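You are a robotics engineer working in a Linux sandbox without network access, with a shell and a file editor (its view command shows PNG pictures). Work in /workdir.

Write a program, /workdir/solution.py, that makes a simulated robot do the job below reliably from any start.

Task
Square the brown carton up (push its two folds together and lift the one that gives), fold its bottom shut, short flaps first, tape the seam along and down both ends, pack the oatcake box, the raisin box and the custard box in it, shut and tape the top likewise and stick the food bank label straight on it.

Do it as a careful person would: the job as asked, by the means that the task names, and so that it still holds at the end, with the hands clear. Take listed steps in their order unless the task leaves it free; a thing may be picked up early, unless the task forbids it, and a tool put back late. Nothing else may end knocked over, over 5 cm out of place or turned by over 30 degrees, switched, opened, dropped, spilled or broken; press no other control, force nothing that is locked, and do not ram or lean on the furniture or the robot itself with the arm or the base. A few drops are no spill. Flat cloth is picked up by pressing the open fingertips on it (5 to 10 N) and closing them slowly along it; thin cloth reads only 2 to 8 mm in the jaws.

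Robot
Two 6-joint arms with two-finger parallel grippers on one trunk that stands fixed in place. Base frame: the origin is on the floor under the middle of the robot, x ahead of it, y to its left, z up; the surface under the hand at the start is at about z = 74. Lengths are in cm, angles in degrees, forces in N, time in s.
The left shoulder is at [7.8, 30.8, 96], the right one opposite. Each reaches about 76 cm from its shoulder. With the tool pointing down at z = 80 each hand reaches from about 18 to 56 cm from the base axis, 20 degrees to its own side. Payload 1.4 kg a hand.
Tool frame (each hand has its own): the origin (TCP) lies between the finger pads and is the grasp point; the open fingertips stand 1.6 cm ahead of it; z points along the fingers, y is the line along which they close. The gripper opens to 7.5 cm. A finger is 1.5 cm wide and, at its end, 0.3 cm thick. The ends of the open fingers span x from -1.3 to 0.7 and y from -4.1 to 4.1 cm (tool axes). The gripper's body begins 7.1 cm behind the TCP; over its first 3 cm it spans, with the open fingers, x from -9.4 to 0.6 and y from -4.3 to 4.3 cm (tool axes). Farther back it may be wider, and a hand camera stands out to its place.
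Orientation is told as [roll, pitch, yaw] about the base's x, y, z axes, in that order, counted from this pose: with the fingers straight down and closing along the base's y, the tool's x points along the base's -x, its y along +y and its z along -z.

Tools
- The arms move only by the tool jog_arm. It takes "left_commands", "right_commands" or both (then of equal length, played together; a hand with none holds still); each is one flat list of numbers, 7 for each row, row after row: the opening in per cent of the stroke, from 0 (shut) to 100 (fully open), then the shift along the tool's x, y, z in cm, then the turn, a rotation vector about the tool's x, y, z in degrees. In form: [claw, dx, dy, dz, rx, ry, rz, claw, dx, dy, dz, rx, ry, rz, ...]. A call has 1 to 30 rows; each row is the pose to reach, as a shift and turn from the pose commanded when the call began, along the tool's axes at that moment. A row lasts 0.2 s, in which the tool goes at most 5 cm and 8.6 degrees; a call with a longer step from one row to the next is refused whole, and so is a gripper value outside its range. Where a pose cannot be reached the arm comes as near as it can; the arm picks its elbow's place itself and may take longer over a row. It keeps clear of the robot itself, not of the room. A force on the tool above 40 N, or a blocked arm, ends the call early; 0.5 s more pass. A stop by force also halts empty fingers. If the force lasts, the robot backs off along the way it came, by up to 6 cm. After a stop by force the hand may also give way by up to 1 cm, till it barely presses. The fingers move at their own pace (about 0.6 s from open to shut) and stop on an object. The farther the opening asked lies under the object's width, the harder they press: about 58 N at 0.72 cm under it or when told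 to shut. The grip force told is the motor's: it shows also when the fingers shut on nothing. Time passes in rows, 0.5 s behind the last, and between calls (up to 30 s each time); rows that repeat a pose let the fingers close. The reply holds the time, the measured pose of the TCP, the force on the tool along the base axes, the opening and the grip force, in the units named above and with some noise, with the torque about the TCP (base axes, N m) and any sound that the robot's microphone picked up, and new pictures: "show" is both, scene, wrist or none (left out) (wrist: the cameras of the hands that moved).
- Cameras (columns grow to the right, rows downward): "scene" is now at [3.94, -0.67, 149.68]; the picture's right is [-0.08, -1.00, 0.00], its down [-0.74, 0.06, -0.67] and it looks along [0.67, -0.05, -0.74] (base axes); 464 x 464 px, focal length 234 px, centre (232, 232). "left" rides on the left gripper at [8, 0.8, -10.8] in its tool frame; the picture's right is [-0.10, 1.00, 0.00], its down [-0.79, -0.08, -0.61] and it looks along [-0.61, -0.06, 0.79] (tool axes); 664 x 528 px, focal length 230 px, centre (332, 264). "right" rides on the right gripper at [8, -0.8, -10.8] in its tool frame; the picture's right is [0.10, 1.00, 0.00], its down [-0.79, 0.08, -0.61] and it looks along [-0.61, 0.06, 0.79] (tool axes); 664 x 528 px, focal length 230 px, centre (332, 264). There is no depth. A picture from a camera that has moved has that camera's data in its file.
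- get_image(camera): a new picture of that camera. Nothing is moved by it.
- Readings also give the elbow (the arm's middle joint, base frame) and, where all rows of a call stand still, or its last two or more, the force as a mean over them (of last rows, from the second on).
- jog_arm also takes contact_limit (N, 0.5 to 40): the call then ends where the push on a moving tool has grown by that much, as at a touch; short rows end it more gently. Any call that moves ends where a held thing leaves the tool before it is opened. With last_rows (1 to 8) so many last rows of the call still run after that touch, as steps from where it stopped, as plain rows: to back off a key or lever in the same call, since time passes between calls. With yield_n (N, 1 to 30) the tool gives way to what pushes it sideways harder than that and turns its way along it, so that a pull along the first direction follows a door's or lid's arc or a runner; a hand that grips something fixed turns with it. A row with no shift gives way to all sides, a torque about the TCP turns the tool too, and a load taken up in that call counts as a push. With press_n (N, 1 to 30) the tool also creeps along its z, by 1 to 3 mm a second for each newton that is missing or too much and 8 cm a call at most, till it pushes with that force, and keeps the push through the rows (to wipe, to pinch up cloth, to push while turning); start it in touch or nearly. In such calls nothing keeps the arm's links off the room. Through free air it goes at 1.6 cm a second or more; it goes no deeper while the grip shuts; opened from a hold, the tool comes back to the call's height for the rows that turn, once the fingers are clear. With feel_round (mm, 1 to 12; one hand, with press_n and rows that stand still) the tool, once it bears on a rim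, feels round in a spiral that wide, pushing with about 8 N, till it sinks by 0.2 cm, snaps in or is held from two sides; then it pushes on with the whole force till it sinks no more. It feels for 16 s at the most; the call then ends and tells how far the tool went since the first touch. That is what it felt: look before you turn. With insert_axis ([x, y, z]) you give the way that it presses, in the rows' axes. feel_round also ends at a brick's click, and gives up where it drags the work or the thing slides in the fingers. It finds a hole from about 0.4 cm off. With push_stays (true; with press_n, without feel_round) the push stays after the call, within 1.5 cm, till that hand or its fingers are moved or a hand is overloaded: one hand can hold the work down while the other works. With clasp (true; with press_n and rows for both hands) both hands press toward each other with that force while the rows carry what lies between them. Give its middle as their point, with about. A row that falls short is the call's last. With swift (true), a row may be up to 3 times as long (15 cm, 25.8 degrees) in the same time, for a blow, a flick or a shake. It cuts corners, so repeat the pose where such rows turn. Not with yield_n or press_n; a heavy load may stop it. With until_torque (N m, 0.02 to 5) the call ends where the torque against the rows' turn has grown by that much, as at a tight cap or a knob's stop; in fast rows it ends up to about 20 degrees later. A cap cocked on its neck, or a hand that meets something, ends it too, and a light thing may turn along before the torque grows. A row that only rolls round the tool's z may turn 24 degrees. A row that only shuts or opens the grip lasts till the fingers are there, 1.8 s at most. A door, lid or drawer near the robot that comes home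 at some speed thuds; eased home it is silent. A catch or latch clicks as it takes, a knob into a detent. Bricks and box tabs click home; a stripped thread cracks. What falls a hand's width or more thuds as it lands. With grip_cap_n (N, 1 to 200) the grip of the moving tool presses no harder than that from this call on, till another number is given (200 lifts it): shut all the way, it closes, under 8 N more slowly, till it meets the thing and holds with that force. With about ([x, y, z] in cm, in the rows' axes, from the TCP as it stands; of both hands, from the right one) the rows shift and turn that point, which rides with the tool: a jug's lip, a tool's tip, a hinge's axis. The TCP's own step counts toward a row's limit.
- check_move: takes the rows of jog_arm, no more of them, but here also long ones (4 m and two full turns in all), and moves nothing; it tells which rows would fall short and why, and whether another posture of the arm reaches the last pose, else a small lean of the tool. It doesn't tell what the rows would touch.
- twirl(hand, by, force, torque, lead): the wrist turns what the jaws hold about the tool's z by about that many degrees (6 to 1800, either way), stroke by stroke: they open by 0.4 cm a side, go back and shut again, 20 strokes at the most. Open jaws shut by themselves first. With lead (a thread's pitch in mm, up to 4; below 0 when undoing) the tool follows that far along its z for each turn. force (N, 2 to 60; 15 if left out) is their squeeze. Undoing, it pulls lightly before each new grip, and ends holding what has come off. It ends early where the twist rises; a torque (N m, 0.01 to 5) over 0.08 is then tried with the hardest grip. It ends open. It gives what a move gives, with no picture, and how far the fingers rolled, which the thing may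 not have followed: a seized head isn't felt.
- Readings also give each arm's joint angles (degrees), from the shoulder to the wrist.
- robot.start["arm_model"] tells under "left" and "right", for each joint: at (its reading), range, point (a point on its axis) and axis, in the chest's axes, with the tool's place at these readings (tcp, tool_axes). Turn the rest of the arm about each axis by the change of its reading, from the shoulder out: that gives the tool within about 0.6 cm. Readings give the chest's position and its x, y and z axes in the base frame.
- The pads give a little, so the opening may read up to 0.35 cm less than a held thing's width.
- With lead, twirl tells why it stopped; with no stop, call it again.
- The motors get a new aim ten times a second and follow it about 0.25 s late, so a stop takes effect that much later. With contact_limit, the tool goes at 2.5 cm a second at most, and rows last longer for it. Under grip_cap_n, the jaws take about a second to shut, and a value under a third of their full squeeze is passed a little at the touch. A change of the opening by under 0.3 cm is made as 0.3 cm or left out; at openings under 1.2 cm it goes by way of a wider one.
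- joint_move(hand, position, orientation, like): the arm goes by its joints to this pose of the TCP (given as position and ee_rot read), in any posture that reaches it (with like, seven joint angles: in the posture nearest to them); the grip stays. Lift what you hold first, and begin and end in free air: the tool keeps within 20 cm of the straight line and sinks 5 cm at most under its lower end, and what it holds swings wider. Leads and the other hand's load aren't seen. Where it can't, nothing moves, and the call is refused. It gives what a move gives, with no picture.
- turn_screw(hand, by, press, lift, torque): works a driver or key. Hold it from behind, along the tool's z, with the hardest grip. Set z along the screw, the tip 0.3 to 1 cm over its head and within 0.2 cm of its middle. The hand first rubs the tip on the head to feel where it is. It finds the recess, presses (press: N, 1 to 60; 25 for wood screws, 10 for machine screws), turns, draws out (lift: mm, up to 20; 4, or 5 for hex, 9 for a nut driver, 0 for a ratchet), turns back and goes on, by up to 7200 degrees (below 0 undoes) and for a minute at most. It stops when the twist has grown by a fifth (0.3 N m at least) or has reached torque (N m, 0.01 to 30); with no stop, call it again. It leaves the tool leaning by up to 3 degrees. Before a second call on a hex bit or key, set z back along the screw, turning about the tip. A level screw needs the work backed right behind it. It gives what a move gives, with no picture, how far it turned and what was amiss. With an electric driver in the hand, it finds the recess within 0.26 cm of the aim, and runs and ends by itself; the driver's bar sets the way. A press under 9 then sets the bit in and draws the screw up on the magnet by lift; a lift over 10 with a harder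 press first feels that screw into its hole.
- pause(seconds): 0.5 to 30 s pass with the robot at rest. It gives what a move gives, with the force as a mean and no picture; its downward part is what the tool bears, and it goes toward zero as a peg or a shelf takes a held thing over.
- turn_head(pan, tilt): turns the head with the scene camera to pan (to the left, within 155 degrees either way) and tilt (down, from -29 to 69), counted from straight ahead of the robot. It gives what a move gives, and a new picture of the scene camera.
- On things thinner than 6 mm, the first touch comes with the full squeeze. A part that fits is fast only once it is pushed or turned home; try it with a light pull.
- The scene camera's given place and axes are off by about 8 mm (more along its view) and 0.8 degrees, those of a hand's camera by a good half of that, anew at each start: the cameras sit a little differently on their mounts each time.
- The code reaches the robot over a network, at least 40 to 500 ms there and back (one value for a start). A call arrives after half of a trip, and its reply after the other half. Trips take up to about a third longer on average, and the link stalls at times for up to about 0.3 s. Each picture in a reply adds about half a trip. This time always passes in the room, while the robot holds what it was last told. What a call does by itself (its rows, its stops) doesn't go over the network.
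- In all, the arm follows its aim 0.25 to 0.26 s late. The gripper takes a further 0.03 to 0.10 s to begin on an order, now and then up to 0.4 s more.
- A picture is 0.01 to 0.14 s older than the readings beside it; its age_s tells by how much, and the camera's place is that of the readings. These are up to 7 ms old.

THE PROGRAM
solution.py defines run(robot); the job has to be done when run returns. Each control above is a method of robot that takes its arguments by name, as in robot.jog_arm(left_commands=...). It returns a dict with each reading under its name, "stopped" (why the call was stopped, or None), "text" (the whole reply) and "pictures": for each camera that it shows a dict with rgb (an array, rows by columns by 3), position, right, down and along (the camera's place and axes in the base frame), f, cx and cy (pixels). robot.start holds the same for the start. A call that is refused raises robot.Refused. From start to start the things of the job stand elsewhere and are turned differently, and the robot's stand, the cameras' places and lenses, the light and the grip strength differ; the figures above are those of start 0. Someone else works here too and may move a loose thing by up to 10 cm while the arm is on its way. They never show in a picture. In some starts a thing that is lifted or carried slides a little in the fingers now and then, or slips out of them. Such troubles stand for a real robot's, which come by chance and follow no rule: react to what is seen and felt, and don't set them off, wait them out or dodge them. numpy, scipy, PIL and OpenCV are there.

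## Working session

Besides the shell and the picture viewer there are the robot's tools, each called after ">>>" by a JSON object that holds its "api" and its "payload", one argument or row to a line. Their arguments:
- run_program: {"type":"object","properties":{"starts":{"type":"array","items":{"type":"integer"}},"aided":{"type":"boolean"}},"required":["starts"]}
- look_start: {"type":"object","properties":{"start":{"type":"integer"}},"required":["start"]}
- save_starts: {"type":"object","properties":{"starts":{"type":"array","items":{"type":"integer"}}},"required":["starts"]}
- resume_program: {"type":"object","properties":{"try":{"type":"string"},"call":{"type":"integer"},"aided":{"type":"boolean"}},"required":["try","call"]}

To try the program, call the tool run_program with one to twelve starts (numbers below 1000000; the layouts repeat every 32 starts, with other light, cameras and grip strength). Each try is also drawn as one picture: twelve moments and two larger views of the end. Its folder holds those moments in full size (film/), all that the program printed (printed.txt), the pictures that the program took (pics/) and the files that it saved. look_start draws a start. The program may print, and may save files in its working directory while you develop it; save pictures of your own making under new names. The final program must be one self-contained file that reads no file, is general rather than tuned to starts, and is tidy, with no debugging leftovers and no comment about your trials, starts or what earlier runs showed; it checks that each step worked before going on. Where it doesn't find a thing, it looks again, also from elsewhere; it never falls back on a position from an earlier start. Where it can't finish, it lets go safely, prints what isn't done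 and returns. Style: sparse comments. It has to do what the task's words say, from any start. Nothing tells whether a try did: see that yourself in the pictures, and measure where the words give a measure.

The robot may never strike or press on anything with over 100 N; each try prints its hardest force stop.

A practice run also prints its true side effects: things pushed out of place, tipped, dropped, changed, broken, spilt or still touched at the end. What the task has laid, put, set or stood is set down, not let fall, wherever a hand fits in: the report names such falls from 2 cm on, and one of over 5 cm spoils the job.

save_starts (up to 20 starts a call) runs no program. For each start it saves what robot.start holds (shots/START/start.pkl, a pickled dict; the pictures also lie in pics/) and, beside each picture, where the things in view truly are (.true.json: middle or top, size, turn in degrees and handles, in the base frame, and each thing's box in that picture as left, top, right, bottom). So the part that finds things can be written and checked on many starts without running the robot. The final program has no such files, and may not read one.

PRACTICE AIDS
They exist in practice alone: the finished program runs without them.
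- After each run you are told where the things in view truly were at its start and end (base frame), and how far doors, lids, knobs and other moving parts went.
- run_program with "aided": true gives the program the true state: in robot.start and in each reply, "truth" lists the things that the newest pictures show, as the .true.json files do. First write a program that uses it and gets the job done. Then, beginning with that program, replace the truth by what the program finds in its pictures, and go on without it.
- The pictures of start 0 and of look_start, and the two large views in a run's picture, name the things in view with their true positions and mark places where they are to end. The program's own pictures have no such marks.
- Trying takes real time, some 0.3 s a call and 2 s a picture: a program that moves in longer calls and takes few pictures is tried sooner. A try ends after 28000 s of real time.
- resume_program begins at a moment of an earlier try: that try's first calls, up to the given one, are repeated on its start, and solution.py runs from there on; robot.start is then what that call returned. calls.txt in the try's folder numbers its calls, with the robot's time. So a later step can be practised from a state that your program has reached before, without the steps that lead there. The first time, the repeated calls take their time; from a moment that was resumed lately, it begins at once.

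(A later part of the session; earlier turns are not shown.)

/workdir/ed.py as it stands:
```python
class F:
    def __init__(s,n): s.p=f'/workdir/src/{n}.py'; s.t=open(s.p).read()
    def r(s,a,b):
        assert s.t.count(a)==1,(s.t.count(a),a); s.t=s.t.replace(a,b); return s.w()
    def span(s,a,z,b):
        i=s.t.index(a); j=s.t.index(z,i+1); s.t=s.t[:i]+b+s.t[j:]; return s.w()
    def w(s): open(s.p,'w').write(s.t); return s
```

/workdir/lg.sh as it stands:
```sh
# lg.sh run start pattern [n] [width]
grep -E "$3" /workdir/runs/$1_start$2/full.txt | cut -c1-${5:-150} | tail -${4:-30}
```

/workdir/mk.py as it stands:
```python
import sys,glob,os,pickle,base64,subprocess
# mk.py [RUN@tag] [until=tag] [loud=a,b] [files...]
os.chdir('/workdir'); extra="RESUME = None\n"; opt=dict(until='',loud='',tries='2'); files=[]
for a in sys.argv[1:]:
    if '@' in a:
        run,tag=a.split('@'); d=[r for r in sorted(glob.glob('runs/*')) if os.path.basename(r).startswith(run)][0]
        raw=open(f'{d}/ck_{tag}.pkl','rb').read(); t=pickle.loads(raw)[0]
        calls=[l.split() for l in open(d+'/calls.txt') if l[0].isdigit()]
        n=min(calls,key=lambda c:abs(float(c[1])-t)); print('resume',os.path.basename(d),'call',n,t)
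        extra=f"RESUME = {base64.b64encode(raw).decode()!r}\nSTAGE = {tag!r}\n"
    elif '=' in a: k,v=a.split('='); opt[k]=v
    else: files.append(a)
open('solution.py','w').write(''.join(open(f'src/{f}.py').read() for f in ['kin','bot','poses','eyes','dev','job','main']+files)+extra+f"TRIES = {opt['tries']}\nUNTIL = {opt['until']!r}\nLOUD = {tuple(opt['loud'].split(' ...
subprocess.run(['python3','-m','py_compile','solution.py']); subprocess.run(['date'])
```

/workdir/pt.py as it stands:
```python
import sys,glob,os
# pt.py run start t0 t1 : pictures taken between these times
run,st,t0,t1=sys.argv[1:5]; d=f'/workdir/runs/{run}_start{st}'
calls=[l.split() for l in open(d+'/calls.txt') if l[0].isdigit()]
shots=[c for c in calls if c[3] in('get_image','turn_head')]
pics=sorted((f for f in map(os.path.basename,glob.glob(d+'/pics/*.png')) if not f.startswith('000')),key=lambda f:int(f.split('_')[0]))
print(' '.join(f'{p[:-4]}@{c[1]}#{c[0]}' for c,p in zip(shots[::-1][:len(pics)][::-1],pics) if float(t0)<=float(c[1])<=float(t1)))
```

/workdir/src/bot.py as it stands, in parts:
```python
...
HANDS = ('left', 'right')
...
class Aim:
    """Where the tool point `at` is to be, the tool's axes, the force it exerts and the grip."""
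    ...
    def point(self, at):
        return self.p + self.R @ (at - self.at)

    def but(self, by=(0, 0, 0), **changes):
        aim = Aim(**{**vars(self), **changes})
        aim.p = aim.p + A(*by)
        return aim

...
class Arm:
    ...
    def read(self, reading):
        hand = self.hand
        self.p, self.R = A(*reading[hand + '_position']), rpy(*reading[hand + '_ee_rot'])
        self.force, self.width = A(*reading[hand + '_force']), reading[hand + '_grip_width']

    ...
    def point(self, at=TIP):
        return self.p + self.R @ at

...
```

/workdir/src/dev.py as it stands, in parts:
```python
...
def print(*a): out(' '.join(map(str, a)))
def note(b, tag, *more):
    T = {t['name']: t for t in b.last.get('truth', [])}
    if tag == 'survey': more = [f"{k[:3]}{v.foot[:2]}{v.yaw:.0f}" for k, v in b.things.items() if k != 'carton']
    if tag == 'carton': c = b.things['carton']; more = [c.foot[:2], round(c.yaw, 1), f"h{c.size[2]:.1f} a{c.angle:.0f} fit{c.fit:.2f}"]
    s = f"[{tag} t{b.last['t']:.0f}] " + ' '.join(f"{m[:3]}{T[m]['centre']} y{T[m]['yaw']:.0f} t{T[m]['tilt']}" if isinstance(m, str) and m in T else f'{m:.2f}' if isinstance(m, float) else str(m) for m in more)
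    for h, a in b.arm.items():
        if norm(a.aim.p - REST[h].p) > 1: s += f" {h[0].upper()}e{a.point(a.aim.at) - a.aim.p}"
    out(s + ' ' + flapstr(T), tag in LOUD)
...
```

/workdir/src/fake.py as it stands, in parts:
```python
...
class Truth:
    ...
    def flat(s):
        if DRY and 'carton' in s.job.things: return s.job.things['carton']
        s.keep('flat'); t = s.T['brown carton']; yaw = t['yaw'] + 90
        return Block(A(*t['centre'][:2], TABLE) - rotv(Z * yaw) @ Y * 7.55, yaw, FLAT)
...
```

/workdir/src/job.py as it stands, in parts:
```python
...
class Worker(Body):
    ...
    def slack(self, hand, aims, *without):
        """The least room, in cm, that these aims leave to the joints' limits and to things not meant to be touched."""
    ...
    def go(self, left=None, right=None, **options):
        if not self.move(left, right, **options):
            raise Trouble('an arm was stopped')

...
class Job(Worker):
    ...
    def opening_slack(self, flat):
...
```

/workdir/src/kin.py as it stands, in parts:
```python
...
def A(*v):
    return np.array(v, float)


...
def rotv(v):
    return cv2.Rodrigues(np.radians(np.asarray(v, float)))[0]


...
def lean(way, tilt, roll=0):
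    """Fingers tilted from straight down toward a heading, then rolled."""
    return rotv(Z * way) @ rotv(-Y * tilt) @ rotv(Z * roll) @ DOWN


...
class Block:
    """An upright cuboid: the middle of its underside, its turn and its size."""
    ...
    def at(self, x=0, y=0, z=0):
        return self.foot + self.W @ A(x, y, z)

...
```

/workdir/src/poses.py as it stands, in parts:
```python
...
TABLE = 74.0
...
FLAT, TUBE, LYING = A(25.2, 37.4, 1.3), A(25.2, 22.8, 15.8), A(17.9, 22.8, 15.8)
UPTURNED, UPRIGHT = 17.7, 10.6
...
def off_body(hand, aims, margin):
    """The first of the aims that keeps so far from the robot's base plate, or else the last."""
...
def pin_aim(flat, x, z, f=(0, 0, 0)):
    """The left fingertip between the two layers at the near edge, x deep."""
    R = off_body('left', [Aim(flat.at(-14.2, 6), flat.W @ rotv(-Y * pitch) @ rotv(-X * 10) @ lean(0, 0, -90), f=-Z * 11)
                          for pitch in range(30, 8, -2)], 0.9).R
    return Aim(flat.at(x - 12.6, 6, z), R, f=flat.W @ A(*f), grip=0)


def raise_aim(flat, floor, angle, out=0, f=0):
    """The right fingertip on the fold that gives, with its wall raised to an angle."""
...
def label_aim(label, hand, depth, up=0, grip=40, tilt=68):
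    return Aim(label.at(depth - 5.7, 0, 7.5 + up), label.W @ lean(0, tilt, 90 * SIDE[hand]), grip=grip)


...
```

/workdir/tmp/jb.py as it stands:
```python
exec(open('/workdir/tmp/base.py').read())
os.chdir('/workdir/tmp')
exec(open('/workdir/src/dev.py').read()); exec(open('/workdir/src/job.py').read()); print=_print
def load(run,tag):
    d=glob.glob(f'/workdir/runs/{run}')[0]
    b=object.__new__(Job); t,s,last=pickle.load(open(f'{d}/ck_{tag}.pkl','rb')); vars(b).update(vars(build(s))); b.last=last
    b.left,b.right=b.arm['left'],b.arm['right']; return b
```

>>> {"api": "run_program", "payload": {
  "starts": [0,2,8,13,17,21],
  "aided": true
}}

```text
start 0: the program ran to its end; ended at 1273 s after 741 calls; force stops 0; side effects: none; picture: runs/096_start0/film.png
truly, at the start (base frame, cm): brown carton middle [47.8, -18.0, 74.2], turned -92.0 degrees; oatcake box middle [40.4, 10.5, 76.0], turned 91.0 degrees; brown carton inside top [43.3, -17.8, 81.8], turned -92.0 degrees; raisin box middle [54.3, 11.2, 75.8], turned 98.0 degrees; custard box middle [52.3, -1.1, 76.1], turned 171.0 degrees; food bank label middle [76.2, -3.0, 81.5], turned -64.0 degrees; brown carton front bottom flap middle [38.9, -17.6, 74.2], turned to 0.0 degrees (shut 90.0, open 0.0); brown carton left bottom flap middle [39.4, -14.1, 74.8], turned to 0.0 degrees (shut 90.0, open 0.0); brown carton back bottom flap middle [38.3, -32.6, 75.1], turned to 0.0 degrees (shut 90.0, open 0.0); brown carton left wall middle [47.9, -14.4, 74.8], turned to 2.0 degrees (shut 90.0, open 0.0); brown carton back wall middle [47.2, -32.9, 75.1], turned to 178.0 degrees (shut 90.0, open 0.0); brown carton left top flap middle [56.4, -14.8, 74.8], turned to 0.0 degrees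 (shut 90.0, open 0.0); brown carton front top flap middle [56.7, -18.3, 74.2], turned to 0.0 degrees (shut 90.0, open 0.0); brown carton back top flap middle [56.1, -33.3, 75.1], turned to 0.0 degrees (shut 90.0, open 0.0)
truly, at the end (base frame, cm): brown carton middle [49.2, 0.3, 79.2], turned -84.0 degrees; oatcake box middle [44.0, 1.3, 76.7], turned -86.0 degrees; raisin box middle [36.9, -0.4, 76.5], turned -85.0 degrees; custard box middle [42.9, 1.4, 80.8], turned 6.0 degrees; food bank label middle [43.4, -1.6, 84.5], turned 6.0 degrees
truly, parts that move: brown carton front bottom flap turns from 90 (shut) to 0 (open) degrees: 0 at the start, -1.4 to 90.3 on the way, 90 at the end; brown carton left bottom flap turns from 90 (shut) to 0 (open) degrees: 0 at the start, 0 to 152.1 on the way, 89.7 at the end; brown carton back bottom flap turns from 90 (shut) to 0 (open) degrees: 0 at the start, -6.8 to 90.4 on the way, 90 at the end; brown carton left wall turns from 90 (shut) to 0 (open) degrees: 2 at the start, 2 to 134.5 on the way, 88 at the end; brown carton back wall turns from 90 (shut) to 0 (open) degrees: 178 at the start, 45.5 to 178 on the way, 92 at the end; brown carton left top flap turns from 90 (shut) to 0 (open) degrees: 0 at the start, -0.9 to 96.8 on the way, 89.9 at the end; brown carton front top flap turns from 90 (shut) to 0 (open) degrees: 0 at the start, -2.1 to 90.3 on the way, 90.1 at the end; brown carton back top flap turns from 90 (shut) to 0 (open) degrees: 0 at the start, -4.2 to 90.3 on the way, 90.2 at the end
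topple: the carton did not tip over
tape_end: the tape does not cover the seam and the end
  ! t866 stopped in row 6 (right hand): the held thing left the tool; the commanded pose is now the measured one
tape_end: an arm was stopped
  ! t1057 heard: thud
  ! t1057 stopped in row 30 (right hand): the held thing left the tool; the commanded pose is now the measured one
tape_end: an arm was stopped on its way
END stow 1273.0

start 2: the program ran to its end; ended at 112 s after 60 calls; force stops 3, the hardest at 40 N; side effects: none; picture: runs/096_start2/film.png
truly, at the start (base frame, cm): brown carton middle [37.0, -12.5, 74.2], turned -90.0 degrees; oatcake box middle [26.3, 6.2, 76.0], turned -99.0 degrees; brown carton inside top [32.5, -12.5, 81.8], turned -90.0 degrees; raisin box middle [37.3, 6.3, 75.8], turned 72.0 degrees; custard box middle [48.2, 11.4, 76.1], turned -106.0 degrees; food bank label middle [59.0, 0.0, 81.5], turned -90.0 degrees; brown carton left bottom flap middle [28.5, -9.0, 74.8], turned to 0.0 degrees (shut 90.0, open 0.0); brown carton front bottom flap middle [28.1, -12.5, 74.2], turned to 0.0 degrees (shut 90.0, open 0.0); brown carton left wall middle [37.0, -9.0, 74.8], turned to 2.0 degrees (shut 90.0, open 0.0); brown carton back bottom flap middle [28.1, -27.5, 75.1], turned to 0.0 degrees (shut 90.0, open 0.0); brown carton back wall middle [37.0, -27.5, 75.1], turned to 178.0 degrees (shut 90.0, open 0.0); brown carton left top flap middle [45.5, -9.0, 74.8], turned to 0.0 degrees (shut 90.0, open 0.0); brown carton front top flap middle [45.9, -12.5, 74.2], turned to 0.0 degrees (shut 90.0, open 0.0); brown carton back top flap middle [45.9, -27.5, 75.1], turned to 0.0 degrees (shut 90.0, open 0.0); label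 feeder middle [61.6, 0.0, 77.7], turned -90.0 degrees; red tape gun middle [43.4, -49.6, 76.9], turned 10.0 degrees
truly, at the end (base frame, cm): brown carton middle [37.0, -12.5, 74.2], turned -90.0 degrees; oatcake box middle [28.4, 36.7, 76.0], turned -4.0 degrees; raisin box middle [40.2, 45.5, 75.8], turned -4.0 degrees; custard box middle [26.6, 45.2, 76.1], turned 176.0 degrees; food bank label middle [59.0, 0.0, 81.5], turned -90.0 degrees; brown carton left top flap middle [45.5, -9.0, 74.8], turned to 0.0 degrees (shut 90.0, open 0.0); brown carton left wall middle [37.0, -9.0, 74.8], turned to 2.0 degrees (shut 90.0, open 0.0); label feeder middle [61.6, 0.0, 77.7], turned -90.0 degrees; brown carton left bottom flap middle [28.5, -9.0, 74.8], turned to 0.0 degrees (shut 90.0, open 0.0); brown carton back top flap middle [45.9, -27.5, 75.1], turned to 0.0 degrees (shut 90.0, open 0.0); brown carton back wall middle [37.0, -27.5, 75.1], turned to 178.0 degrees (shut 90.0, open 0.0); brown carton back bottom flap middle [28.1, -27.5, 75.1], turned to 0.0 degrees (shut 90.0, open 0.0); red tape gun middle [43.4, -49.6, 76.9], turned 10.0 degrees
truly, parts that move: brown carton left bottom flap turns from 90 (shut) to 0 (open) degrees: 0 at the start, 0 to 0 on the way, 0 at the end; brown carton front bottom flap turns from 90 (shut) to 0 (open) degrees: 0 at the start, 0 to 0 on the way, 0 at the end; brown carton left wall turns from 90 (shut) to 0 (open) degrees: 2 at the start, 2 to 2 on the way, 2 at the end; brown carton back bottom flap turns from 90 (shut) to 0 (open) degrees: 0 at the start, 0 to 0 on the way, 0 at the end; brown carton back wall turns from 90 (shut) to 0 (open) degrees: 178 at the start, 178 to 178 on the way, 178 at the end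; brown carton left top flap turns from 90 (shut) to 0 (open) degrees: 0 at the start, 0 to 0 on the way, 0 at the end; brown carton front top flap turns from 90 (shut) to 0 (open) degrees: 0 at the start, 0 to 0 on the way, 0 at the end; brown carton back top flap turns from 90 (shut) to 0 (open) degrees: 0 at the start, 0 to 0 on the way, 0 at the end
  ! t79 stopped in row 4 (left hand): the force on the tool passed its limit at 40 N (the readings are from after the stop); the commanded pose is now the measured one
make_room: an arm was stopped
  ! t93 stopped in row 3 (left hand): the force on the tool passed its limit at 40 N (the readings are from after the stop); the commanded pose is now the measured one
make_room: an arm was stopped
  ! t107 stopped in row 4 (left hand): the force on the tool passed its limit at 40 N (the readings are from after the stop); the commanded pose is now the measured one
make_room: an arm was stopped
TROUBLE room an arm was stopped 109.0
END room 109.0

start 8: the program ran to its end; ended at 177 s after 93 calls; force stops 0; side effects: none; picture: runs/096_start8/film.png
truly, at the start (base frame, cm): brown carton middle [38.0, -4.2, 74.2], turned -60.0 degrees; oatcake box middle [31.1, 27.0, 76.0], turned -86.0 degrees; brown carton inside top [34.1, -6.4, 81.8], turned -60.0 degrees; raisin box middle [40.2, 18.2, 75.8], turned -109.0 degrees; custard box middle [51.5, 26.8, 76.1], turned 120.0 degrees; food bank label middle [60.9, 8.3, 81.5], turned -76.0 degrees; brown carton left bottom flap middle [28.9, -5.5, 74.8], turned to 0.0 degrees (shut 90.0, open 0.0); brown carton front bottom flap middle [30.3, -8.7, 74.2], turned to 0.0 degrees (shut 90.0, open 0.0); brown carton left wall middle [36.2, -1.2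, 74.8], turned to 2.0 degrees (shut 90.0, open 0.0); brown carton left top flap middle [43.5, 3.1, 74.8], turned to 0.0 degrees (shut 90.0, open 0.0); brown carton front top flap middle [45.6, 0.3, 74.2], turned to 0.0 degrees (shut 90.0, open 0.0); brown carton back bottom flap middle [37.9, -21.6, 75.1], turned to 0.0 degrees (shut 90.0, open 0.0); brown carton back wall middle [45.6, -17.1, 75.1], turned to 178.0 degrees (shut 90.0, open 0.0); brown carton back top flap middle [53.2, -12.6, 75.1], turned to 0.0 degrees (shut 90.0, open 0.0); label feeder middle [63.4, 9.0, 77.7], turned -76.0 degrees; red tape gun middle [42.3, -37.7, 76.9], turned 11.0 degrees
truly, at the end (base frame, cm): brown carton middle [45.4, 14.0, 75.1], turned -83.0 degrees; oatcake box middle [32.0, 55.8, 76.0], turned 0.0 degrees; brown carton inside top [40.3, 13.4, 82.3], turned -83.0 degrees; raisin box middle [43.9, 54.0, 75.8], turned -90.0 degrees; custard box middle [27.5, 44.5, 76.1], turned 90.0 degrees; food bank label middle [62.9, 8.8, 81.5], turned -76.0 degrees; red tape gun middle [42.3, -37.7, 76.9], turned 11.0 degrees
truly, parts that move: brown carton left bottom flap turns from 90 (shut) to 0 (open) degrees: 0 at the start, -1.1 to 0.3 on the way, -1.1 at the end; brown carton front bottom flap turns from 90 (shut) to 0 (open) degrees: 0 at the start, -0.1 to 3.1 on the way, 2.2 at the end; brown carton left wall turns from 90 (shut) to 0 (open) degrees: 2 at the start, 2 to 37.4 on the way, 19.5 at the end; brown carton left top flap turns from 90 (shut) to 0 (open) degrees: 0 at the start, -0.6 to 0 on the way, -0.6 at the end; brown carton front top flap turns from 90 (shut) to 0 (open) degrees: 0 at the start, 0 to 1.2 on the way, 1.2 at the end; brown carton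 back bottom flap turns from 90 (shut) to 0 (open) degrees: 0 at the start, -0.4 to 0 on the way, -0.4 at the end; brown carton back wall turns from 90 (shut) to 0 (open) degrees: 178 at the start, 142.6 to 178 on the way, 160.5 at the end; brown carton back top flap turns from 90 (shut) to 0 (open) degrees: 0 at the start, -1.6 to 0 on the way, -1.6 at the end
square_up: the carton is not square
square_up: no free way for the arms
square_up: no free way for the arms
TROUBLE square no free way for the arms 171.3
END square 171.3

start 13: the program ran to its end; ended at 251 s after 114 calls; force stops 0; side effects: none; picture: runs/096_start13/film.png
truly, at the start (base frame, cm): brown carton middle [42.0, -17.5, 74.2], turned -90.0 degrees; oatcake box middle [28.8, 11.6, 76.0], turned -104.0 degrees; brown carton inside top [37.5, -17.5, 81.8], turned -90.0 degrees; raisin box middle [41.0, 5.0, 75.8], turned -94.0 degrees; custard box middle [51.6, 9.0, 76.1], turned 53.0 degrees; food bank label middle [64.0, -5.0, 81.5], turned -90.0 degrees; brown carton front bottom flap middle [33.1, -17.5, 74.2], turned to 0.0 degrees (shut 90.0, open 0.0); brown carton left bottom flap middle [33.5, -14.0, 74.8], turned to 0.0 degrees (shut 90.0, open 0.0); brown carton back bottom flap middle [33.1, -32.5, 75.1], turned to 0.0 degrees (shut 90.0, open 0.0); brown carton left wall middle [42.0, -14.0, 74.8], turned to 2.0 degrees (shut 90.0, open 0.0); brown carton back wall middle [42.0, -32.5, 75.1], turned to 178.0 degrees (shut 90.0, open 0.0); brown carton left top flap middle [50.5, -14.0, 74.8], turned to 0.0 degrees (shut 90.0, open 0.0); brown carton front top flap middle [50.9, -17.5, 74.2], turned to 0.0 degrees (shut 90.0, open 0.0); brown carton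 back top flap middle [50.9, -32.5, 75.1], turned to 0.0 degrees (shut 90.0, open 0.0); label feeder middle [66.6, -5.0, 77.7], turned -90.0 degrees; red tape gun middle [48.4, -54.6, 76.9], turned 10.0 degrees
truly, at the end (base frame, cm): oatcake box middle [27.3, 36.4, 76.0], turned -89.0 degrees; brown carton inside top [40.3, -0.9, 81.9], turned -96.0 degrees; raisin box middle [45.6, 38.2, 75.8], turned -87.0 degrees; custard box middle [36.4, 37.4, 76.1], turned 91.0 degrees; food bank label middle [64.0, -5.0, 81.5], turned -90.0 degrees; brown carton left bottom flap middle [36.7, 3.2, 75.8], turned to -0.7 degrees (shut 90.0, open 0.0); brown carton front bottom flap middle [35.9, -0.4, 74.2], turned to -0.0 degrees (shut 90.0, open 0.0); brown carton back bottom flap middle [34.2, -15.1, 77.0], turned to -0.3 degrees (shut 90.0, open 0.0); brown carton left wall middle [45.1, 2.2, 75.8], turned to 9.4 degrees (shut 90.0, open 0.0); brown carton right bottom flap middle [34.2, -18.7, 75.5], turned to 0.9 degrees (shut 90.0, open 0.0); brown carton back wall middle [43.0, -16.1, 77.0], turned to 170.6 degrees (shut 90.0, open 0.0); brown carton right wall middle [42.6, -19.7, 75.4], turned to 9.4 degrees (shut 90.0, open 0.0); brown carton back top flap middle [51.9, -17.1, 77.0], turned to 0.0 degrees (shut 90.0, open 0.0); brown carton left top flap middle [53.6, 1.3, 75.8], turned to -0.0 degrees (shut 90.0, open 0.0); brown carton front top flap middle [53.5, -2.4, 74.2], turned to 0.7 degrees (shut 90.0, open 0.0); label feeder middle [66.6, -5.0, 77.7], turned -90.0 degrees
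truly, parts that move: brown carton front bottom flap turns from 90 (shut) to 0 (open) degrees: 0 at the start, -0.1 to 2.3 on the way, -0 at the end; brown carton left bottom flap turns from 90 (shut) to 0 (open) degrees: 0 at the start, -0.9 to 0.4 on the way, -0.7 at the end; brown carton back bottom flap turns from 90 (shut) to 0 (open) degrees: 0 at the start, -0.3 to 0 on the way, -0.3 at the end; brown carton left wall turns from 90 (shut) to 0 (open) degrees: 2 at the start, 2 to 36.7 on the way, 9.4 at the end; brown carton back wall turns from 90 (shut) to 0 (open) degrees: 178 at the start, 143.3 to 178 on the way, 170.6 at the end; brown carton left top flap turns from 90 (shut) to 0 (open) degrees: 0 at the start, 0 to 0 on the way, -0 at the end; brown carton front top flap turns from 90 (shut) to 0 (open) degrees: 0 at the start, 0 to 0.8 on the way, 0.7 at the end; brown carton back top flap turns from 90 (shut) to 0 (open) degrees: 0 at the start, 0 to 0 on the way, 0 at the end
square_up: the fold did not come up
square_up: the fold did not come up
square_up: the fold did not come up
TROUBLE square the fold did not come up 246.8
END square 246.8

start 17: the program ran to its end; ended at 118 s after 64 calls; force stops 0; side effects: none; picture: runs/096_start17/film.png
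truly, at the start (base frame, cm): brown carton middle [32.6, -13.0, 74.2], turned -89.0 degrees; oatcake box middle [25.5, 7.2, 76.0], turned -102.0 degrees; brown carton inside top [28.1, -13.1, 81.8], turned -89.0 degrees; raisin box middle [37.7, 6.2, 75.8], turned -94.0 degrees; custard box middle [53.7, 10.7, 76.1], turned 171.0 degrees; food bank label middle [54.4, -7.9, 81.5], turned -88.0 degrees; brown carton left wall middle [32.5, -9.5, 74.8], turned to 2.0 degrees (shut 90.0, open 0.0); brown carton left bottom flap middle [24.0, -9.6, 74.8], turned to 0.0 degrees (shut 90.0, open 0.0); brown carton front bottom flap middle [23.7, -13.1, 74.2], turned to 0.0 degrees (shut 90.0, open 0.0); brown carton back wall middle [32.8, -28.0, 75.1], turned to 178.0 degrees (shut 90.0, open 0.0); brown carton back bottom flap middle [24.0, -28.1, 75.1], turned to 0.0 degrees (shut 90.0, open 0.0); brown carton left top flap middle [41.0, -9.3, 74.8], turned to 0.0 degrees (shut 90.0, open 0.0); brown carton front top flap middle [41.5, -12.8, 74.2], turned to 0.0 degrees (shut 90.0, open 0.0); brown carton back top flap middle [41.7, -27.8, 75.1], turned to 0.0 degrees (shut 90.0, open 0.0); label feeder middle [57.0, -7.8, 77.7], turned -88.0 degrees
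truly, at the end (base frame, cm): brown carton middle [32.6, -13.0, 74.2], turned -89.0 degrees; brown carton inside top [28.1, -13.1, 81.8], turned -89.0 degrees; raisin box middle [43.3, 38.3, 75.8], turned -87.0 degrees; food bank label middle [54.4, -7.9, 81.5], turned -88.0 degrees; brown carton left wall middle [32.5, -9.5, 74.8], turned to 2.0 degrees (shut 90.0, open 0.0); brown carton left top flap middle [41.0, -9.3, 74.8], turned to 0.0 degrees (shut 90.0, open 0.0); brown carton front top flap middle [41.5, -12.8, 74.2], turned to 0.0 degrees (shut 90.0, open 0.0); brown carton left bottom flap middle [24.0, -9.6, 74.8], turned to 0.0 degrees (shut 90.0, open 0.0); brown carton front bottom flap middle [23.7, -13.1, 74.2], turned to 0.0 degrees (shut 90.0, open 0.0); brown carton back wall middle [32.8, -28.0, 75.1], turned to 178.0 degrees (shut 90.0, open 0.0); brown carton back top flap middle [41.7, -27.8, 75.1], turned to 0.0 degrees (shut 90.0, open 0.0); label feeder middle [57.0, -7.8, 77.7], turned -88.0 degrees; brown carton back bottom flap middle [24.0, -28.1, 75.1], turned to 0.0 degrees (shut 90.0, open 0.0)
truly, parts that move: brown carton left wall turns from 90 (shut) to 0 (open) degrees: 2 at the start, 2 to 2 on the way, 2 at the end; brown carton left bottom flap turns from 90 (shut) to 0 (open) degrees: 0 at the start, 0 to 0 on the way, 0 at the end; brown carton front bottom flap turns from 90 (shut) to 0 (open) degrees: 0 at the start, 0 to 0 on the way, 0 at the end; brown carton back wall turns from 90 (shut) to 0 (open) degrees: 178 at the start, 178 to 178 on the way, 178 at the end; brown carton back bottom flap turns from 90 (shut) to 0 (open) degrees: 0 at the start, 0 to 0 on the way, 0 at the end; brown carton left top flap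 turns from 90 (shut) to 0 (open) degrees: 0 at the start, 0 to 0 on the way, 0 at the end; brown carton front top flap turns from 90 (shut) to 0 (open) degrees: 0 at the start, 0 to 0 on the way, 0 at the end; brown carton back top flap turns from 90 (shut) to 0 (open) degrees: 0 at the start, 0 to 0 on the way, 0 at the end
  ! t89 right hand out of reach, approached as far as the arm can: row 20 (row 20: the arm would meet the robot's body; short by 1.5 cm and 2.0 degrees)
make_room: an arm was stopped on its way
  ! t101 right hand out of reach, approached as far as the arm can: row 22 (row 22: the arm would meet the robot's body; short by 1.8 cm and 2.0 degrees)
make_room: an arm was stopped on its way
  ! t113 right hand out of reach, approached as far as the arm can: row 22 (row 22: the arm would meet the robot's body; short by 1.0 cm and 1.0 degrees)
make_room: an arm was stopped on its way
TROUBLE room an arm was stopped on its way 115.1
END room 115.1

start 21: the program ran to its end; ended at 306 s after 163 calls; force stops 0; side effects: none; picture: runs/096_start21/film.png
truly, at the start (base frame, cm): brown carton middle [45.4, -4.2, 74.2], turned -64.0 degrees; oatcake box middle [40.3, 24.4, 76.0], turned 80.0 degrees; brown carton inside top [41.4, -6.2, 81.8], turned -64.0 degrees; raisin box middle [49.9, 17.3, 75.8], turned -104.0 degrees; custard box middle [58.7, 22.5, 76.1], turned -95.0 degrees; food bank label middle [71.2, 16.1, 81.5], turned -119.0 degrees; brown carton left bottom flap middle [36.2, -4.8, 74.8], turned to 0.0 degrees (shut 90.0, open 0.0); brown carton front bottom flap middle [37.4, -8.1, 74.2], turned to 0.0 degrees (shut 90.0, open 0.0); brown carton left wall middle [43.9, -1.1, 74.8], turned to 2.0 degrees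 (shut 90.0, open 0.0); brown carton back bottom flap middle [43.9, -21.6, 75.1], turned to 0.0 degrees (shut 90.0, open 0.0); brown carton back wall middle [51.9, -17.8, 75.1], turned to 178.0 degrees (shut 90.0, open 0.0); brown carton left top flap middle [51.5, 2.6, 74.8], turned to 0.0 degrees (shut 90.0, open 0.0); brown carton front top flap middle [53.4, -0.4, 74.2], turned to 0.0 degrees (shut 90.0, open 0.0); brown carton back top flap middle [59.9, -13.9, 75.1], turned to 0.0 degrees (shut 90.0, open 0.0); red tape gun middle [52.1, -43.5, 76.9], turned 14.0 degrees
truly, at the end (base frame, cm): brown carton middle [35.1, 3.0, 86.6], turned -31.0 degrees; oatcake box middle [37.5, 51.6, 76.0], turned 93.0 degrees; brown carton inside top [39.1, 9.5, 91.1], turned -31.0 degrees; raisin box middle [37.4, 36.9, 75.8], turned -87.0 degrees; custard box middle [46.1, 53.2, 76.1], turned -87.0 degrees; food bank label middle [71.2, 16.1, 81.5], turned -119.0 degrees; brown carton front bottom flap middle [35.1, 3.0, 95.5], turned to -0.1 degrees (shut 90.0, open 0.0); brown carton left bottom flap middle [32.9, 11.2, 95.1], turned to 2.3 degrees (shut 90.0, open 0.0); brown carton back bottom flap middle [49.6, 7.9, 95.5], turned to -0.8 degrees (shut 90.0, open 0.0); brown carton left wall middle [32.9, 11.3, 86.6], turned to 48.8 degrees (shut 90.0, open 0.0); brown carton back wall middle [49.6, 7.8, 86.6], turned to 131.2 degrees (shut 90.0, open 0.0); brown carton right bottom flap middle [51.7, -0.4, 95.1], turned to 1.4 degrees (shut 90.0, open 0.0); brown carton front top flap middle [35.1, 3.0, 77.8], turned to -0.4 degrees (shut 90.0, open 0.0); brown carton right wall middle [51.8, -0.5, 86.6], turned to 48.8 degrees (shut 90.0, open 0.0); brown carton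 left top flap middle [32.9, 11.3, 78.2], turned to 0.0 degrees (shut 90.0, open 0.0); brown carton back top flap middle [49.6, 7.8, 77.8], turned to 0.1 degrees (shut 90.0, open 0.0)
truly, parts that move: brown carton left bottom flap turns from 90 (shut) to 0 (open) degrees: 0 at the start, 0 to 15.2 on the way, 2.3 at the end; brown carton front bottom flap turns from 90 (shut) to 0 (open) degrees: 0 at the start, -2 to 0.2 on the way, -0.1 at the end; brown carton left wall turns from 90 (shut) to 0 (open) degrees: 2 at the start, 2 to 132.6 on the way, 48.8 at the end; brown carton back bottom flap turns from 90 (shut) to 0 (open) degrees: 0 at the start, -7.6 to 1.4 on the way, -0.8 at the end; brown carton back wall turns from 90 (shut) to 0 (open) degrees: 178 at the start, 47.4 to 178 on the way, 131.2 at the end; brown carton left top flap turns from 90 (shut) to 0 (open) degrees: 0 at the start, 0 to 0 on the way, 0 at the end; brown carton front top flap turns from 90 (shut) to 0 (open) degrees: 0 at the start, -6.2 to 4.3 on the way, -0.4 at the end; brown carton back top flap turns from 90 (shut) to 0 (open) degrees: 0 at the start, -1.4 to 1.3 on the way, 0.1 at the end
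fold_short: a short flap still stands
fold_short: the fingers did not meet the walls
fold_short: the carton has moved
TROUBLE short1 the carton has moved 302.3
END short1 302.3
```

```bash
cd /workdir; ./lg.sh 096 13 "lay|pin|under|raised|carton t(1|2)[0-9][0-9]" 14; echo; ./lg.sh 096 8 "feeder|lay|pin|under|raised|bent|carton t1[0-9][0-9]" 20; echo; grep -vE "unmoved|survey" runs/096_start21/full.txt | awk '/== room/{f=1} f' | head -32 | cut -c1-140; python3 pt.py 096 13 110 170; python3 pt.py 096 8 130 180
```

```text
[raised t143] Le[1.2 0.5 -0.1] Re[1.2 -2.3 -2.3] fbf=2 lw=37
[carton t143] [45.5 -6.2] 2.30 h15.8 a38 fit0.96 Le[1.2 0.5 -0.1] Re[1.2 -2.3 -2.3] fbf=2 lw=37
[carton t157] [44.4 -0.9] -7.50 h15.8 a12 fit0.99 
[pin t180] 0.26 Le[-0.3 -0. -0.2] Re[-0.  0.1 0.6] lw=9
[carton t182] [44.2 -1. ] -6.70 h15.8 a15 fit0.99 Le[-0.5 0.2 -0.4] Re[0. 0.1 0.6] lw=9
[under t187] Le[-0.5 0.1 -0.4] Re[-0.2 0. -0.2] lw=9
[raised t191] Le[-0.5 0.1 -0.4] Re[0.1 1.8 1.1] lw=9
[carton t191] [44.4 -1.1] -7.50 h15.8 a12 fit0.99 Le[-0.5 0.1 -0.4] Re[0.1 1.8 1.1] lw=9
[carton t206] [44.6 -0.9] -7.10 h15.8 a12 fit0.99 
[pin t229] 0.23 Le[-0.4 -0. -0.2] Re[0.2 0.2 0.6] lw=9
[carton t230] [44.3 -0.7] -6.00 h15.8 a15 fit0.99 Le[-0.4 0.1 -0.4] Re[0.2 0.2 0.5] lw=9
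[under t235] Le[-0.5 0.1 -0.4] Re[-0.3 -0. -0.1] lw=9
[raised t239] Le[-0.5 0.1 -0.4] Re[0.2 1.8 0.9] lw=9
[carton t239] [44.7 -1.1] -7.50 h15.8 a15 fit0.99 Le[-0.5 0.1 -0.4] Re[0.2 1.8 0.9] lw=9

[feeder t84] foo[60.9, 8.3, 81.5] y-76 t0 0.00 6.80 Re[0.4 0. 0.3] lw=2
[feeder t85] foo[60.9, 8.3, 81.5] y-76 t0 0.35 9.60 Re[0.1 0. 0.2] lw=2
[feeder t86] foo[60.9, 8.3, 81.5] y-76 t0 0.43 12.40 Re[0.1 -0.  0.2] lw=2
[feeder t87] foo[61.8, 8.6, 81.5] y-76 t0 0.51 15.20 Re[0.9 0.1 1.4] lw=2
[feeder t88] foo[62.7, 8.8, 81.5] y-76 t0 1.45 16.00 Re[0.9 0.2 1.8] lw=2
[lay t96] [39. -6. 74.] 0 0.85 -3.69 
[carton t118] [40.4 -7.1] -5.20 h1.3 a-5 fit0.99 
[lay t118] [39. -6. 74.] 0 0.79 0.82 
[pin t136] 0.25 Le[-0.3 0.2 -0.2] Re[0.1 0. 1.1] lw=2
[carton t138] [41. -7.4] -6.00 h1.3 a-6 fit0.98 Le[-0.4 0.3 -0.3] Re[0.1 0. 1.1] lw=2
[under t141] Le[-0.4 0.3 -0.3] Re[-0.3 -0.9 -0.3] lw=2
[raised t145] Le[1.2 0.5 0.1] Re[0.6 -2.3 -2.3] fbf=3 lw=37
[carton t145] [44.5 2.1] 3.00 h15.8 a42 fit0.91 Le[1.2 0.5 0.1] Re[0.6 -2.3 -2.3] fbf=3 lw=37
[bent t150] 132 Le[1.6 1.4 -0.6] Re[0.1 1.1 -0.1] btf=-2 fbf=2 lw=20
[carton t162] [51.6 6.2] 9.40 h1.3 a9 fit0.94 Le[1.6 1.4 -0.6] Re[-0.1 -0.1 -0.3] btf=-2 fbf=2 lw=20
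[carton t171] [45.7 14.1] 6.00 h15.8 a28 fit0.96 
[carton t171] [45.7 14.1] 6.00 h15.8 a27 fit0.96 
[carton t171] [45.8 14.1] 6.00 h15.8 a27 fit0.96 

== room 81.0
[carton t81] [48.6 -11.1] 26.30 h1.3 a26 fit0.99 
[lay t81] [48. -10. 74.] 0 1.40 -4.57 
[carton t102] [48.2 -10.7] -2.20 h1.3 a-2 fit1.00 
[lay t102] [48. -10. 74.] 0 1.40 1.67 
[pin t122] 0.22 Le[-0.4 -0.1 -0.2] Re[-0.1 0.2 1. ] lw=2
[carton t124] [48.6 -11. ] -2.60 h1.3 a-3 fit0.99 Le[-0.5 0.1 -0.5] Re[-0.1 0.2 1. ] lw=2
[under t127] Le[-0.5 0.1 -0.4] Re[-0. -1.5 -0.1] lw=2
[raised t131] Le[-0.4 0.2 -0.4] Re[-1.7 1.7 0.5] fbf=-2 lw=62
[carton t131] [49.3 -3.4] -2.60 h15.8 a65 fit0.98 Le[-0.4 0.2 -0.4] Re[-1.7 1.7 0.5] fbf=-2 lw=62
[bent t137] 132 Le[-0.4 0.2 -0.4] Re[-0.2 1.2 0.1] lw=133
[carton t148] [49.4 -3.3] -3.00 h15.8 a88 fit0.98 Le[-0.4 0.2 -0.4] Re[-0. -0.1 -0.4] lw=88
[carton t160] [49.5 -3.7] -4.10 h15.8 a90 fit0.99 
== square 160.4
[carton t160] [49.6 -3.7] -4.50 h15.8 a90 fit0.99 
[pinched t175] 0.31 Re[0.1 -0.1 -0.3] bbf=-8 ftf=4 lw=87
[stood t180] Re[-0. -0.3 -0. ] lw=86
[carried t182] Re[0. -0.2 -0. ] lw=86
[carton t192] [42.6 -0.5] -0.40 h25.2 a-0 fit0.99 
== upend 192.0
[carton t192] [42.5 -0.5] 0.00 h25.2 a0 fit0.99 
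[crs t203] 14 -0.23 4 [0. 0.] Le[0.3 -0.3 0.4] Re[-0.2 0.2 -0.2] lbf=15 lw=79 rbf=13
[crs t204] 24 -0.39 3.60 [0.6 -0.2] Le[0.1 -0.3 0.1] Re[-0.3 0.4 -0.2] fbf=-2 lbf=6 lw=52 rbf=5
[crs t205] 34 -0.41 2.90 [1. -0.3] Le[-0.1 -0.2 -0.2] Re[-0.4 0.4 -0.3] lbf=4 lw=45 rbf=4
[crs t206] 46 -0.00 2.10 [1.1 -0.5] Le[-0.1 -0.1 0.3] Re[-0.3 0.1 -0.2] lbf=4 lw=40 rbf=4
[crs t208] 60 -0.36 2.10 [1.5 -0.7] Le[-0.4 0.3 -0.8] Re[-0.1 -0.1 -0.3] lbf=3 lw=38 rbf=2
[crs t209] 75 0.03 2.00 [0.8 -0.7] Le[-0.4 0.5 -0.2] Re[0.1 -0.3 0.1] lbf=3 lw=34 rbf=3
[crs t210] 92 -0.43 2.10 [0.4 -0.6] Le[-0.6 0.7 -0.7] Re[0.2 -0.5 -0.1] lbf=3 lw=29 rbf=3
[crs t211] 110 0.30 4 [0. 0.] Le[-0.6 1.2 0.5] Re[0.6 -1.  0.9] bbf=-2 fbf=-2 ftf=-2 lbf=3 lw=27 rbf=3
[crs t212] 130 1.23 4.50 [0.3 1. ] Le[-0.4 1.2 2.1] Re[1.1 -0.6 2.6] bbf=-2 fbf=-2 ftf=-5 lbf=3 lw=25 rbf=3
[crs t213] 130 0.71 6.80 [2.1 3. ] Le[-0.5 1.4 1.9] Re[1.1 -1.1 2.1] bbf=-2 fbf=-2 ftf=-5 lbf=4 lw=24 rbf=3
[crs t214] 130 0.67 7.00 [3. 3.] Le[-0.5 1.4 1.9] Re[1. -1.2 2. ] bbf=-2 fbf=-2 ftf=-5 lbf=4 lw=24 rbf=3
073_scene@112.5#57 075_scene@118.8#59 087_scene@134.9#69 091_scene@142.9#72 096_scene@157.4#76 100_scene@167.1#79
095_scene@138.1#78 098_scene@145.2#81 103_scene@161.7#85 108_scene@171.3#89 109_scene@171.8#90 110_scene@173.1#91 111_scene@174.3#92 112_scene@177.2#93
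```

```bash
cd /workdir && for r in "089 21" "089 13" "096 0"; do set -- $r; echo $r; grep -E "crs" runs/$1_start$2/full.txt | head -9 | cut -c1-130; done; grep crease runs/096_start0/full.txt | head -16 | cut -c1-130; ./lg.sh 096 13 "lay|carton t1[0-3]" 5
```

```text
089 21
[crs t215] 14 -0.14 4 [0. 0.] Le[-0.2 -0.4 0.3] Re[-0.1 -0.  0.1] lbf=15 lw=87 rbf=14
[crs t216] 24 0.28 3.80 [0.5 0.2] Le[-0.2 0.2 -0. ] Re[-0.1 -0.4 -0. ] lbf=20 lw=87 rbf=19
[crs t217] 34 0.20 4.30 [0.3 0. ] Le[-0.2 0.3 -0.1] Re[0.1 -0.2 0.1] lbf=28 lw=87 rbf=30
[crs t218] 46 0.09 4.60 [0. -0.1] Le[-0.3 0.1 -0.1] Re[0.1 -0.1 0. ] lbf=40 lw=87 rbf=43
[crs t220] 60 0.40 4.80 [-0.2 -0.1] Le[-0.3 -0.2 0.4] Re[0.2 0. 0.6] lbf=52 lw=87 rbf=54
[crs t221] 75 0.20 5.50 [-0.  0.3] Le[-0.3 -0.2 0.2] Re[0.1 0.2 0.3] ftf=2 lbf=72 lw=87 rbf=76
[crs t222] 92 -0.79 5.90 [0. 0.4] Le[-0.5 0.3 -0.9] Re[-0.2 -0.1 -0.7] ftf=2 lbf=106 lw=88 rbf=109
[crs t223] 110 -0.10 4 [0. 0.] Le[-0.3 0. -0.1] Re[-0.6 0. -0.2] ftf=2 lbf=115 lw=88 rbf=122
[crs t224] 130 -0.08 3.80 [0.1 -0.1] Le[-0.1 0.1 0.3] Re[-0.3 -0.2 -0.2] ftf=2 lbf=135 lw=88 rbf=143
089 13
[crs t244] 14 -0.24 4 [0. 0.] Le[0.1 -0.3 0.2] Re[-0.2 0.3 0.1] ftf=2 lbf=15 lw=88 rbf=17
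[crs t245] 24 0.06 3.60 [0.4 0.2] Le[0.1 0.2 -0.2] Re[-0.1 0.1 0.1] ftf=2 lbf=21 lw=88 rbf=24
[crs t246] 34 0.15 3.70 [0.1 0.3] Le[0.1 0.3 -0. ] Re[-0.1 -0.  0.1] ftf=2 lbf=29 lw=88 rbf=31
[crs t248] 46 -0.08 4.00 [-0.1 0.4] Le[0.  0.1 -0.1] Re[-0.  0.2 -0. ] ftf=2 lbf=42 lw=88 rbf=43
[crs t249] 60 0.13 3.80 [-0.2 0.5] Le[-0. -0.2 0.3] Re[0. 0.5 0.4] ftf=2 lbf=56 lw=88 rbf=56
[crs t250] 75 -0.01 4.10 [0. 0.9] Le[-0.1 -0.3 0. ] Re[0. 0.5 0.1] ftf=2 lbf=77 lw=88 rbf=74
[crs t252] 92 -0.28 4.00 [0.1 1.2] Le[-0.2 -0.1 -0.2] Re[-0.1 0.2 -0.4] ftf=2 lbf=99 lw=88 rbf=96
[crs t253] 110 -0.23 4 [0. 0.] Le[-0.2 0. -0.2] Re[-0.2 -0.1 -0.3] ftf=2 lbf=119 lw=88 rbf=114
[crs t254] 130 -0.15 3.60 [0. -0.1] Le[-0.1 -0. -0.2] Re[-0.1 -0.1 -0.2] ftf=2 lbf=139 lw=88 rbf=134
096 0
[crs t178] 14 -0.30 4 [0. 0.] Le[-0.1 -0.3 0.1] Re[-0.  0.4 0.4] lbf=18 lw=88 rbf=17
[crs t179] 24 0.11 3.50 [0.2 0.7] Le[0.3 0. 0.1] Re[0. -0.  0.3] lbf=24 lw=88 rbf=22
[crs t179] 34 0.13 3.70 [0.2 1.1] Le[0.2 0.1 0. ] Re[0.2 -0.  0.3] lbf=32 lw=88 rbf=30
[crs t180] 46 0.02 3.90 [0.2 1.4] Le[0.2 0.1 0. ] Re[0.2 0.3 0.2] lbf=42 lw=88 rbf=42
[crs t181] 60 0.19 3.90 [0.2 1.7] Le[0.2 -0.3 0.3] Re[0.2 0.5 0.6] lbf=58 lw=88 rbf=55
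[crs t182] 75 -0.03 4.30 [0.4 2.4] Le[0.2 -0.3 0.1] Re[0.2 0.7 0.1] lbf=76 lw=88 rbf=76
[crs t183] 92 -0.57 4.20 [0.6 2.5] Le[0. -0. -0.4] Re[-0.2 -0. -0.7] lbf=100 lw=88 rbf=102
[crs t184] 110 -0.18 4 [0. 0.] Le[0.  0.2 -0.4] Re[-0.2 -0.1 0.1] lbf=118 lw=88 rbf=114
[crs t185] 130 -0.12 3.70 [-0.3 0.4] Le[0.1 0.1 -0.1] Re[-0.2 -0.1 0. ] lbf=135 lw=88 rbf=136
[crease t212] 12 -0.62 5.50 [0. 0.] Le[0.3 -0.2 0.5] Re[-1.  0.1 -0.3] bbf=13 fbf=12 lbf=89 lw=88 rbf=91
[crease t212] 18 -0.11 4.40 [0.9 -0.2] Le[0.1 -0.3 0.5] Re[-0.2 0.1 -0.2] bbf=14 fbf=14 lbf=89 lw=89 rbf=91
[crease t213] 24 0.11 4.20 [1.7 -0.4] Le[0.1 -0.4 0.5] Re[0.1 0. 0. ] bbf=16 fbf=19 lbf=89 lw=89 rbf=91
[crease t214] 30 0.20 4.40 [2.3 -0.4] Le[-0.2 -0.7 -0.1] Re[0.3 0.1 0.1] bbf=19 fbf=23 lbf=89 lw=89 rbf=91
[crease t215] 36 0.45 4.70 [2.1 -0.5] Le[-0.6 -0.7 -0.7] Re[0.7 0.1 0.4] bbf=20 fbf=26 lbf=89 lw=89 rbf=91
[crease t216] 36 0.36 5.60 [0.7 -0.3] Le[-0.6 -0.7 -0.7] Re[0.6 0.1 0.3] bbf=21 fbf=27 lbf=89 lw=89 rbf=91
[crease t217] 43 0.71 6.20 [-0.6 -0.2] Le[-0.6 -0.7 -0.4] Re[1. 0.1 0.7] bbf=23 fbf=30 lbf=89 lw=89 rbf=91
[crease t217] 43 0.52 7.50 [-2.  0.1] Le[-0.6 -0.7 -0.4] Re[0.7 0.1 0.5] bbf=27 fbf=31 lbf=89 lw=89 rbf=91
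[crease t218] 43 0.09 8.40 [-2.  0.4] Le[-0.6 -0.7 -0.4] Re[0. 0.1 0. ] bbf=36 fbf=32 lbf=89 lw=89 rbf=91
[crease t219] 50 -0.47 8.60 [-2.  0.3] Le[-0.5 -0.8 -0.2] Re[-0.7 0.1 -0.9] bbf=59 btf=3 fbf=37 ftf=-2 lbf=89 lw=89 rbf=91
[crease t220] 58 -0.30 7.70 [-1.8 -0.4] Le[-0.4 -0.8 0. ] Re[-0.4 0.1 -0.8] bbf=66 btf=4 fbf=44 ftf=-2 lbf=89 lw=89 rbf=91
[crease t220] 66 0.09 7.20 [-1.4 -1.2] Le[-0.4 -0.8 0.3] Re[0.  0.2 -0.3] bbf=68 btf=4 fbf=52 ftf=-2 lbf=89 lw=89 rbf=91
[crease t221] 74 0.02 7.40 [-1. -1.8] Le[-0.2 -0.8 0.3] Re[-0.  0.1 -0.3] bbf=78 btf=4 fbf=63 ftf=-2 lbf=89 lw=89 rbf=91
[crease t222] 82 -0.25 7.40 [-0.6 -2. ] Le[-0.2 -0.4 -0.1] Re[-0.3 0. -0.4] bbf=87 btf=3 fbf=78 lw=89 rbf=91
[crease t223] 90 -0.13 7.00 [-0.3 -2. ] Le[-0.1 0.1 -0.3] Re[-0.  0.1 0. ] btf=2 lw=89 rbf=91
[crease t704] 12 -0.57 5.50 [0.] Le[0.7 -0.1 0.4] Re[-0.6 -0.3 -0.4] ftf=7 ltf=97 lw=88 rtf=88
[lay t88] [41. -14. 74.] -5 1.53 -16.20 
[carton t112] [40.8 -15.5] -3.70 h1.3 a-4 fit0.99 
[lay t112] [41. -14. 74.] -5 1.53 1.21 
[carton t134] [41.4 -15.9] -5.20 h1.3 a-5 fit0.98 Le[-0.4 0.3 -0.4] Re[0.1 -0.1 0.9] lw=2
```

```bash
cd /workdir && python3 - <<'E'
from ed import F
F('poses').span("def pin_aim","def raise_aim",'''def pin_aim(flat, x, z, f=(0, 0, 0), pitch=None):
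    """The left fingertip on the lower layer's near edge, x deep. The rising walls clear the hand only at full pitch."""
    def aim(x, pitch, f):
        return Aim(flat.at(x - 12.6, 6), flat.W @ rotv(-Y * pitch) @ rotv(-X * side) @ lean(0, 0, -90), f=flat.W @ A(*f), grip=0)

    side = np.interp(flat.at(-12.6, 6)[1], [-24, -14, -6], [28, 10, 4])
    pitches = [pitch] if pitch else range(30, 8, -2)
    return aim(x, 0, f).but(Z * z, R=off_body('left', [aim(-1.6, p, (0, 0, -11)) for p in pitches], 0.9).R)


''').r("np.interp(angle, [0, 90, 135, 150], [50, 42, 28, 19])","np.interp(angle, [0, 90, 135, 150], [72, 42, 28, 19])").r("TIP + X * 0.5 * (angle < 60)","TIP").r("UPTURNED, UPRIGHT = 17.7, 10.6\n","UPTURNED, UPRIGHT = 17.7, 10.6\nPINNING = (3, 0, -20), 34\n")
F('job').r("""        left = [pin_aim(flat, x, 0, (0, 0, -f)) for x, f in ((-1.6, 0), (-1.6, 11), (1, 22))]
""","""        left = [pin_aim(flat, -1.6, 5), pin_aim(flat, -1.6, 0, (0, 0, -11)), pin_aim(flat, 1, 0.35, *PINNING)]
""").r("""                self.go(pin_aim(flat, x, z + 0.35, (3, 0, -22)))
""","""                self.go(pin_aim(flat, x, z + 0.35, *PINNING), turn=3)
                note(self, 'pinned')
""").span("        self.go(right=[raise_aim(flat, floor + 0.25","        note(self, 'raised')",'''        self.go(right=[raise_aim(flat, floor + 0.25, max(angle - 20, 0), out) for out in (2, -2.4)], step=0.6)
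        touch = (self.right.aim.p - self.right.point()) @ flat.W @ Y - 2 if angle < 5 else 0
        note(self, 'under', touch)
        self.go(right=[raise_aim(flat, floor, max(a, angle - 20), touch * (1 - a / 90), 6) for a in (0, 3, 10, 20, 30, 45, 60)], step=1.2)
''').r("bend = 132","bend = 135").span("            ways = [(hand, [label_aim","            arm, along",'''            way = (-3, 4), (-2.5, -4.5), (1, -4.5), (3.2, -4.5)
            ways = [(hand, [label_aim(label, hand, *at, 0, tilt) for at in way]) for hand in HANDS for tilt in (60, 54)]
            hand, way = max(ways, key=lambda way: min(self.slack(*way, 'feeder'), 2))
''')
E
cat > tmp/a.py <<'E'
exec(open('/workdir/tmp/jb.py').read())
b=load('089_start17','room'); R=[]
import time; t=time.time()
for yaw in (-10,0,5,10,15,20,25,30):
    best=max(((b.opening_slack(Block((x,y,TABLE),yaw,FLAT)),x,y) for x in np.arange(37,47,.5) for y in range(-30,-3,2)))
    print(yaw,np.round(best,1))
print(time.time()-t)
for run in ('089_start17','089_start2','089_start8'):
    b=load(run,'clear'); label=b.label
    print([(h,t,round(float(b.slack(h,[label_aim(label, h, *at, 0, t) for at in ((-3, 4), (-2.5, -4.5), (1, -4.5), (3.2, -4.5))],'feeder')),1)) for h in HANDS for t in (66,60,54)])
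E
python3 tmp/a.py; python3 mk.py 096_start21@upend until=short1 tries=1 loud=crs
```

```text
-10 [-1.8 39.  -6. ]
0 [ -1.7  39.5 -12. ]
5 [ -1.3  40.  -10. ]
10 [ -1.7  39.5 -10. ]
15 [ -2.5  38.5 -10. ]
20 [ -3.  44. -26.]
25 [ -3.  41. -18.]
30 [ -3.   38.5 -14. ]
8.977998733520508
[('left', 66, -15.9), ('left', 60, -20.4), ('left', 54, -23.7), ('right', 66, 1.2), ('right', 60, 1.5), ('right', 54, 1.6)]
[('left', 66, 1.8), ('left', 60, 1.1), ('left', 54, 0.1), ('right', 66, 1.2), ('right', 60, 1.5), ('right', 54, 0.6)]
[('left', 66, -11.4), ('left', 60, -15.7), ('left', 54, -18.9), ('right', 66, 1.2), ('right', 60, 2.2), ('right', 54, 2.9)]
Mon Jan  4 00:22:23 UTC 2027
resume 096_start21 call ['94', '192.0', 's', 'jog_arm'] 192.0
```

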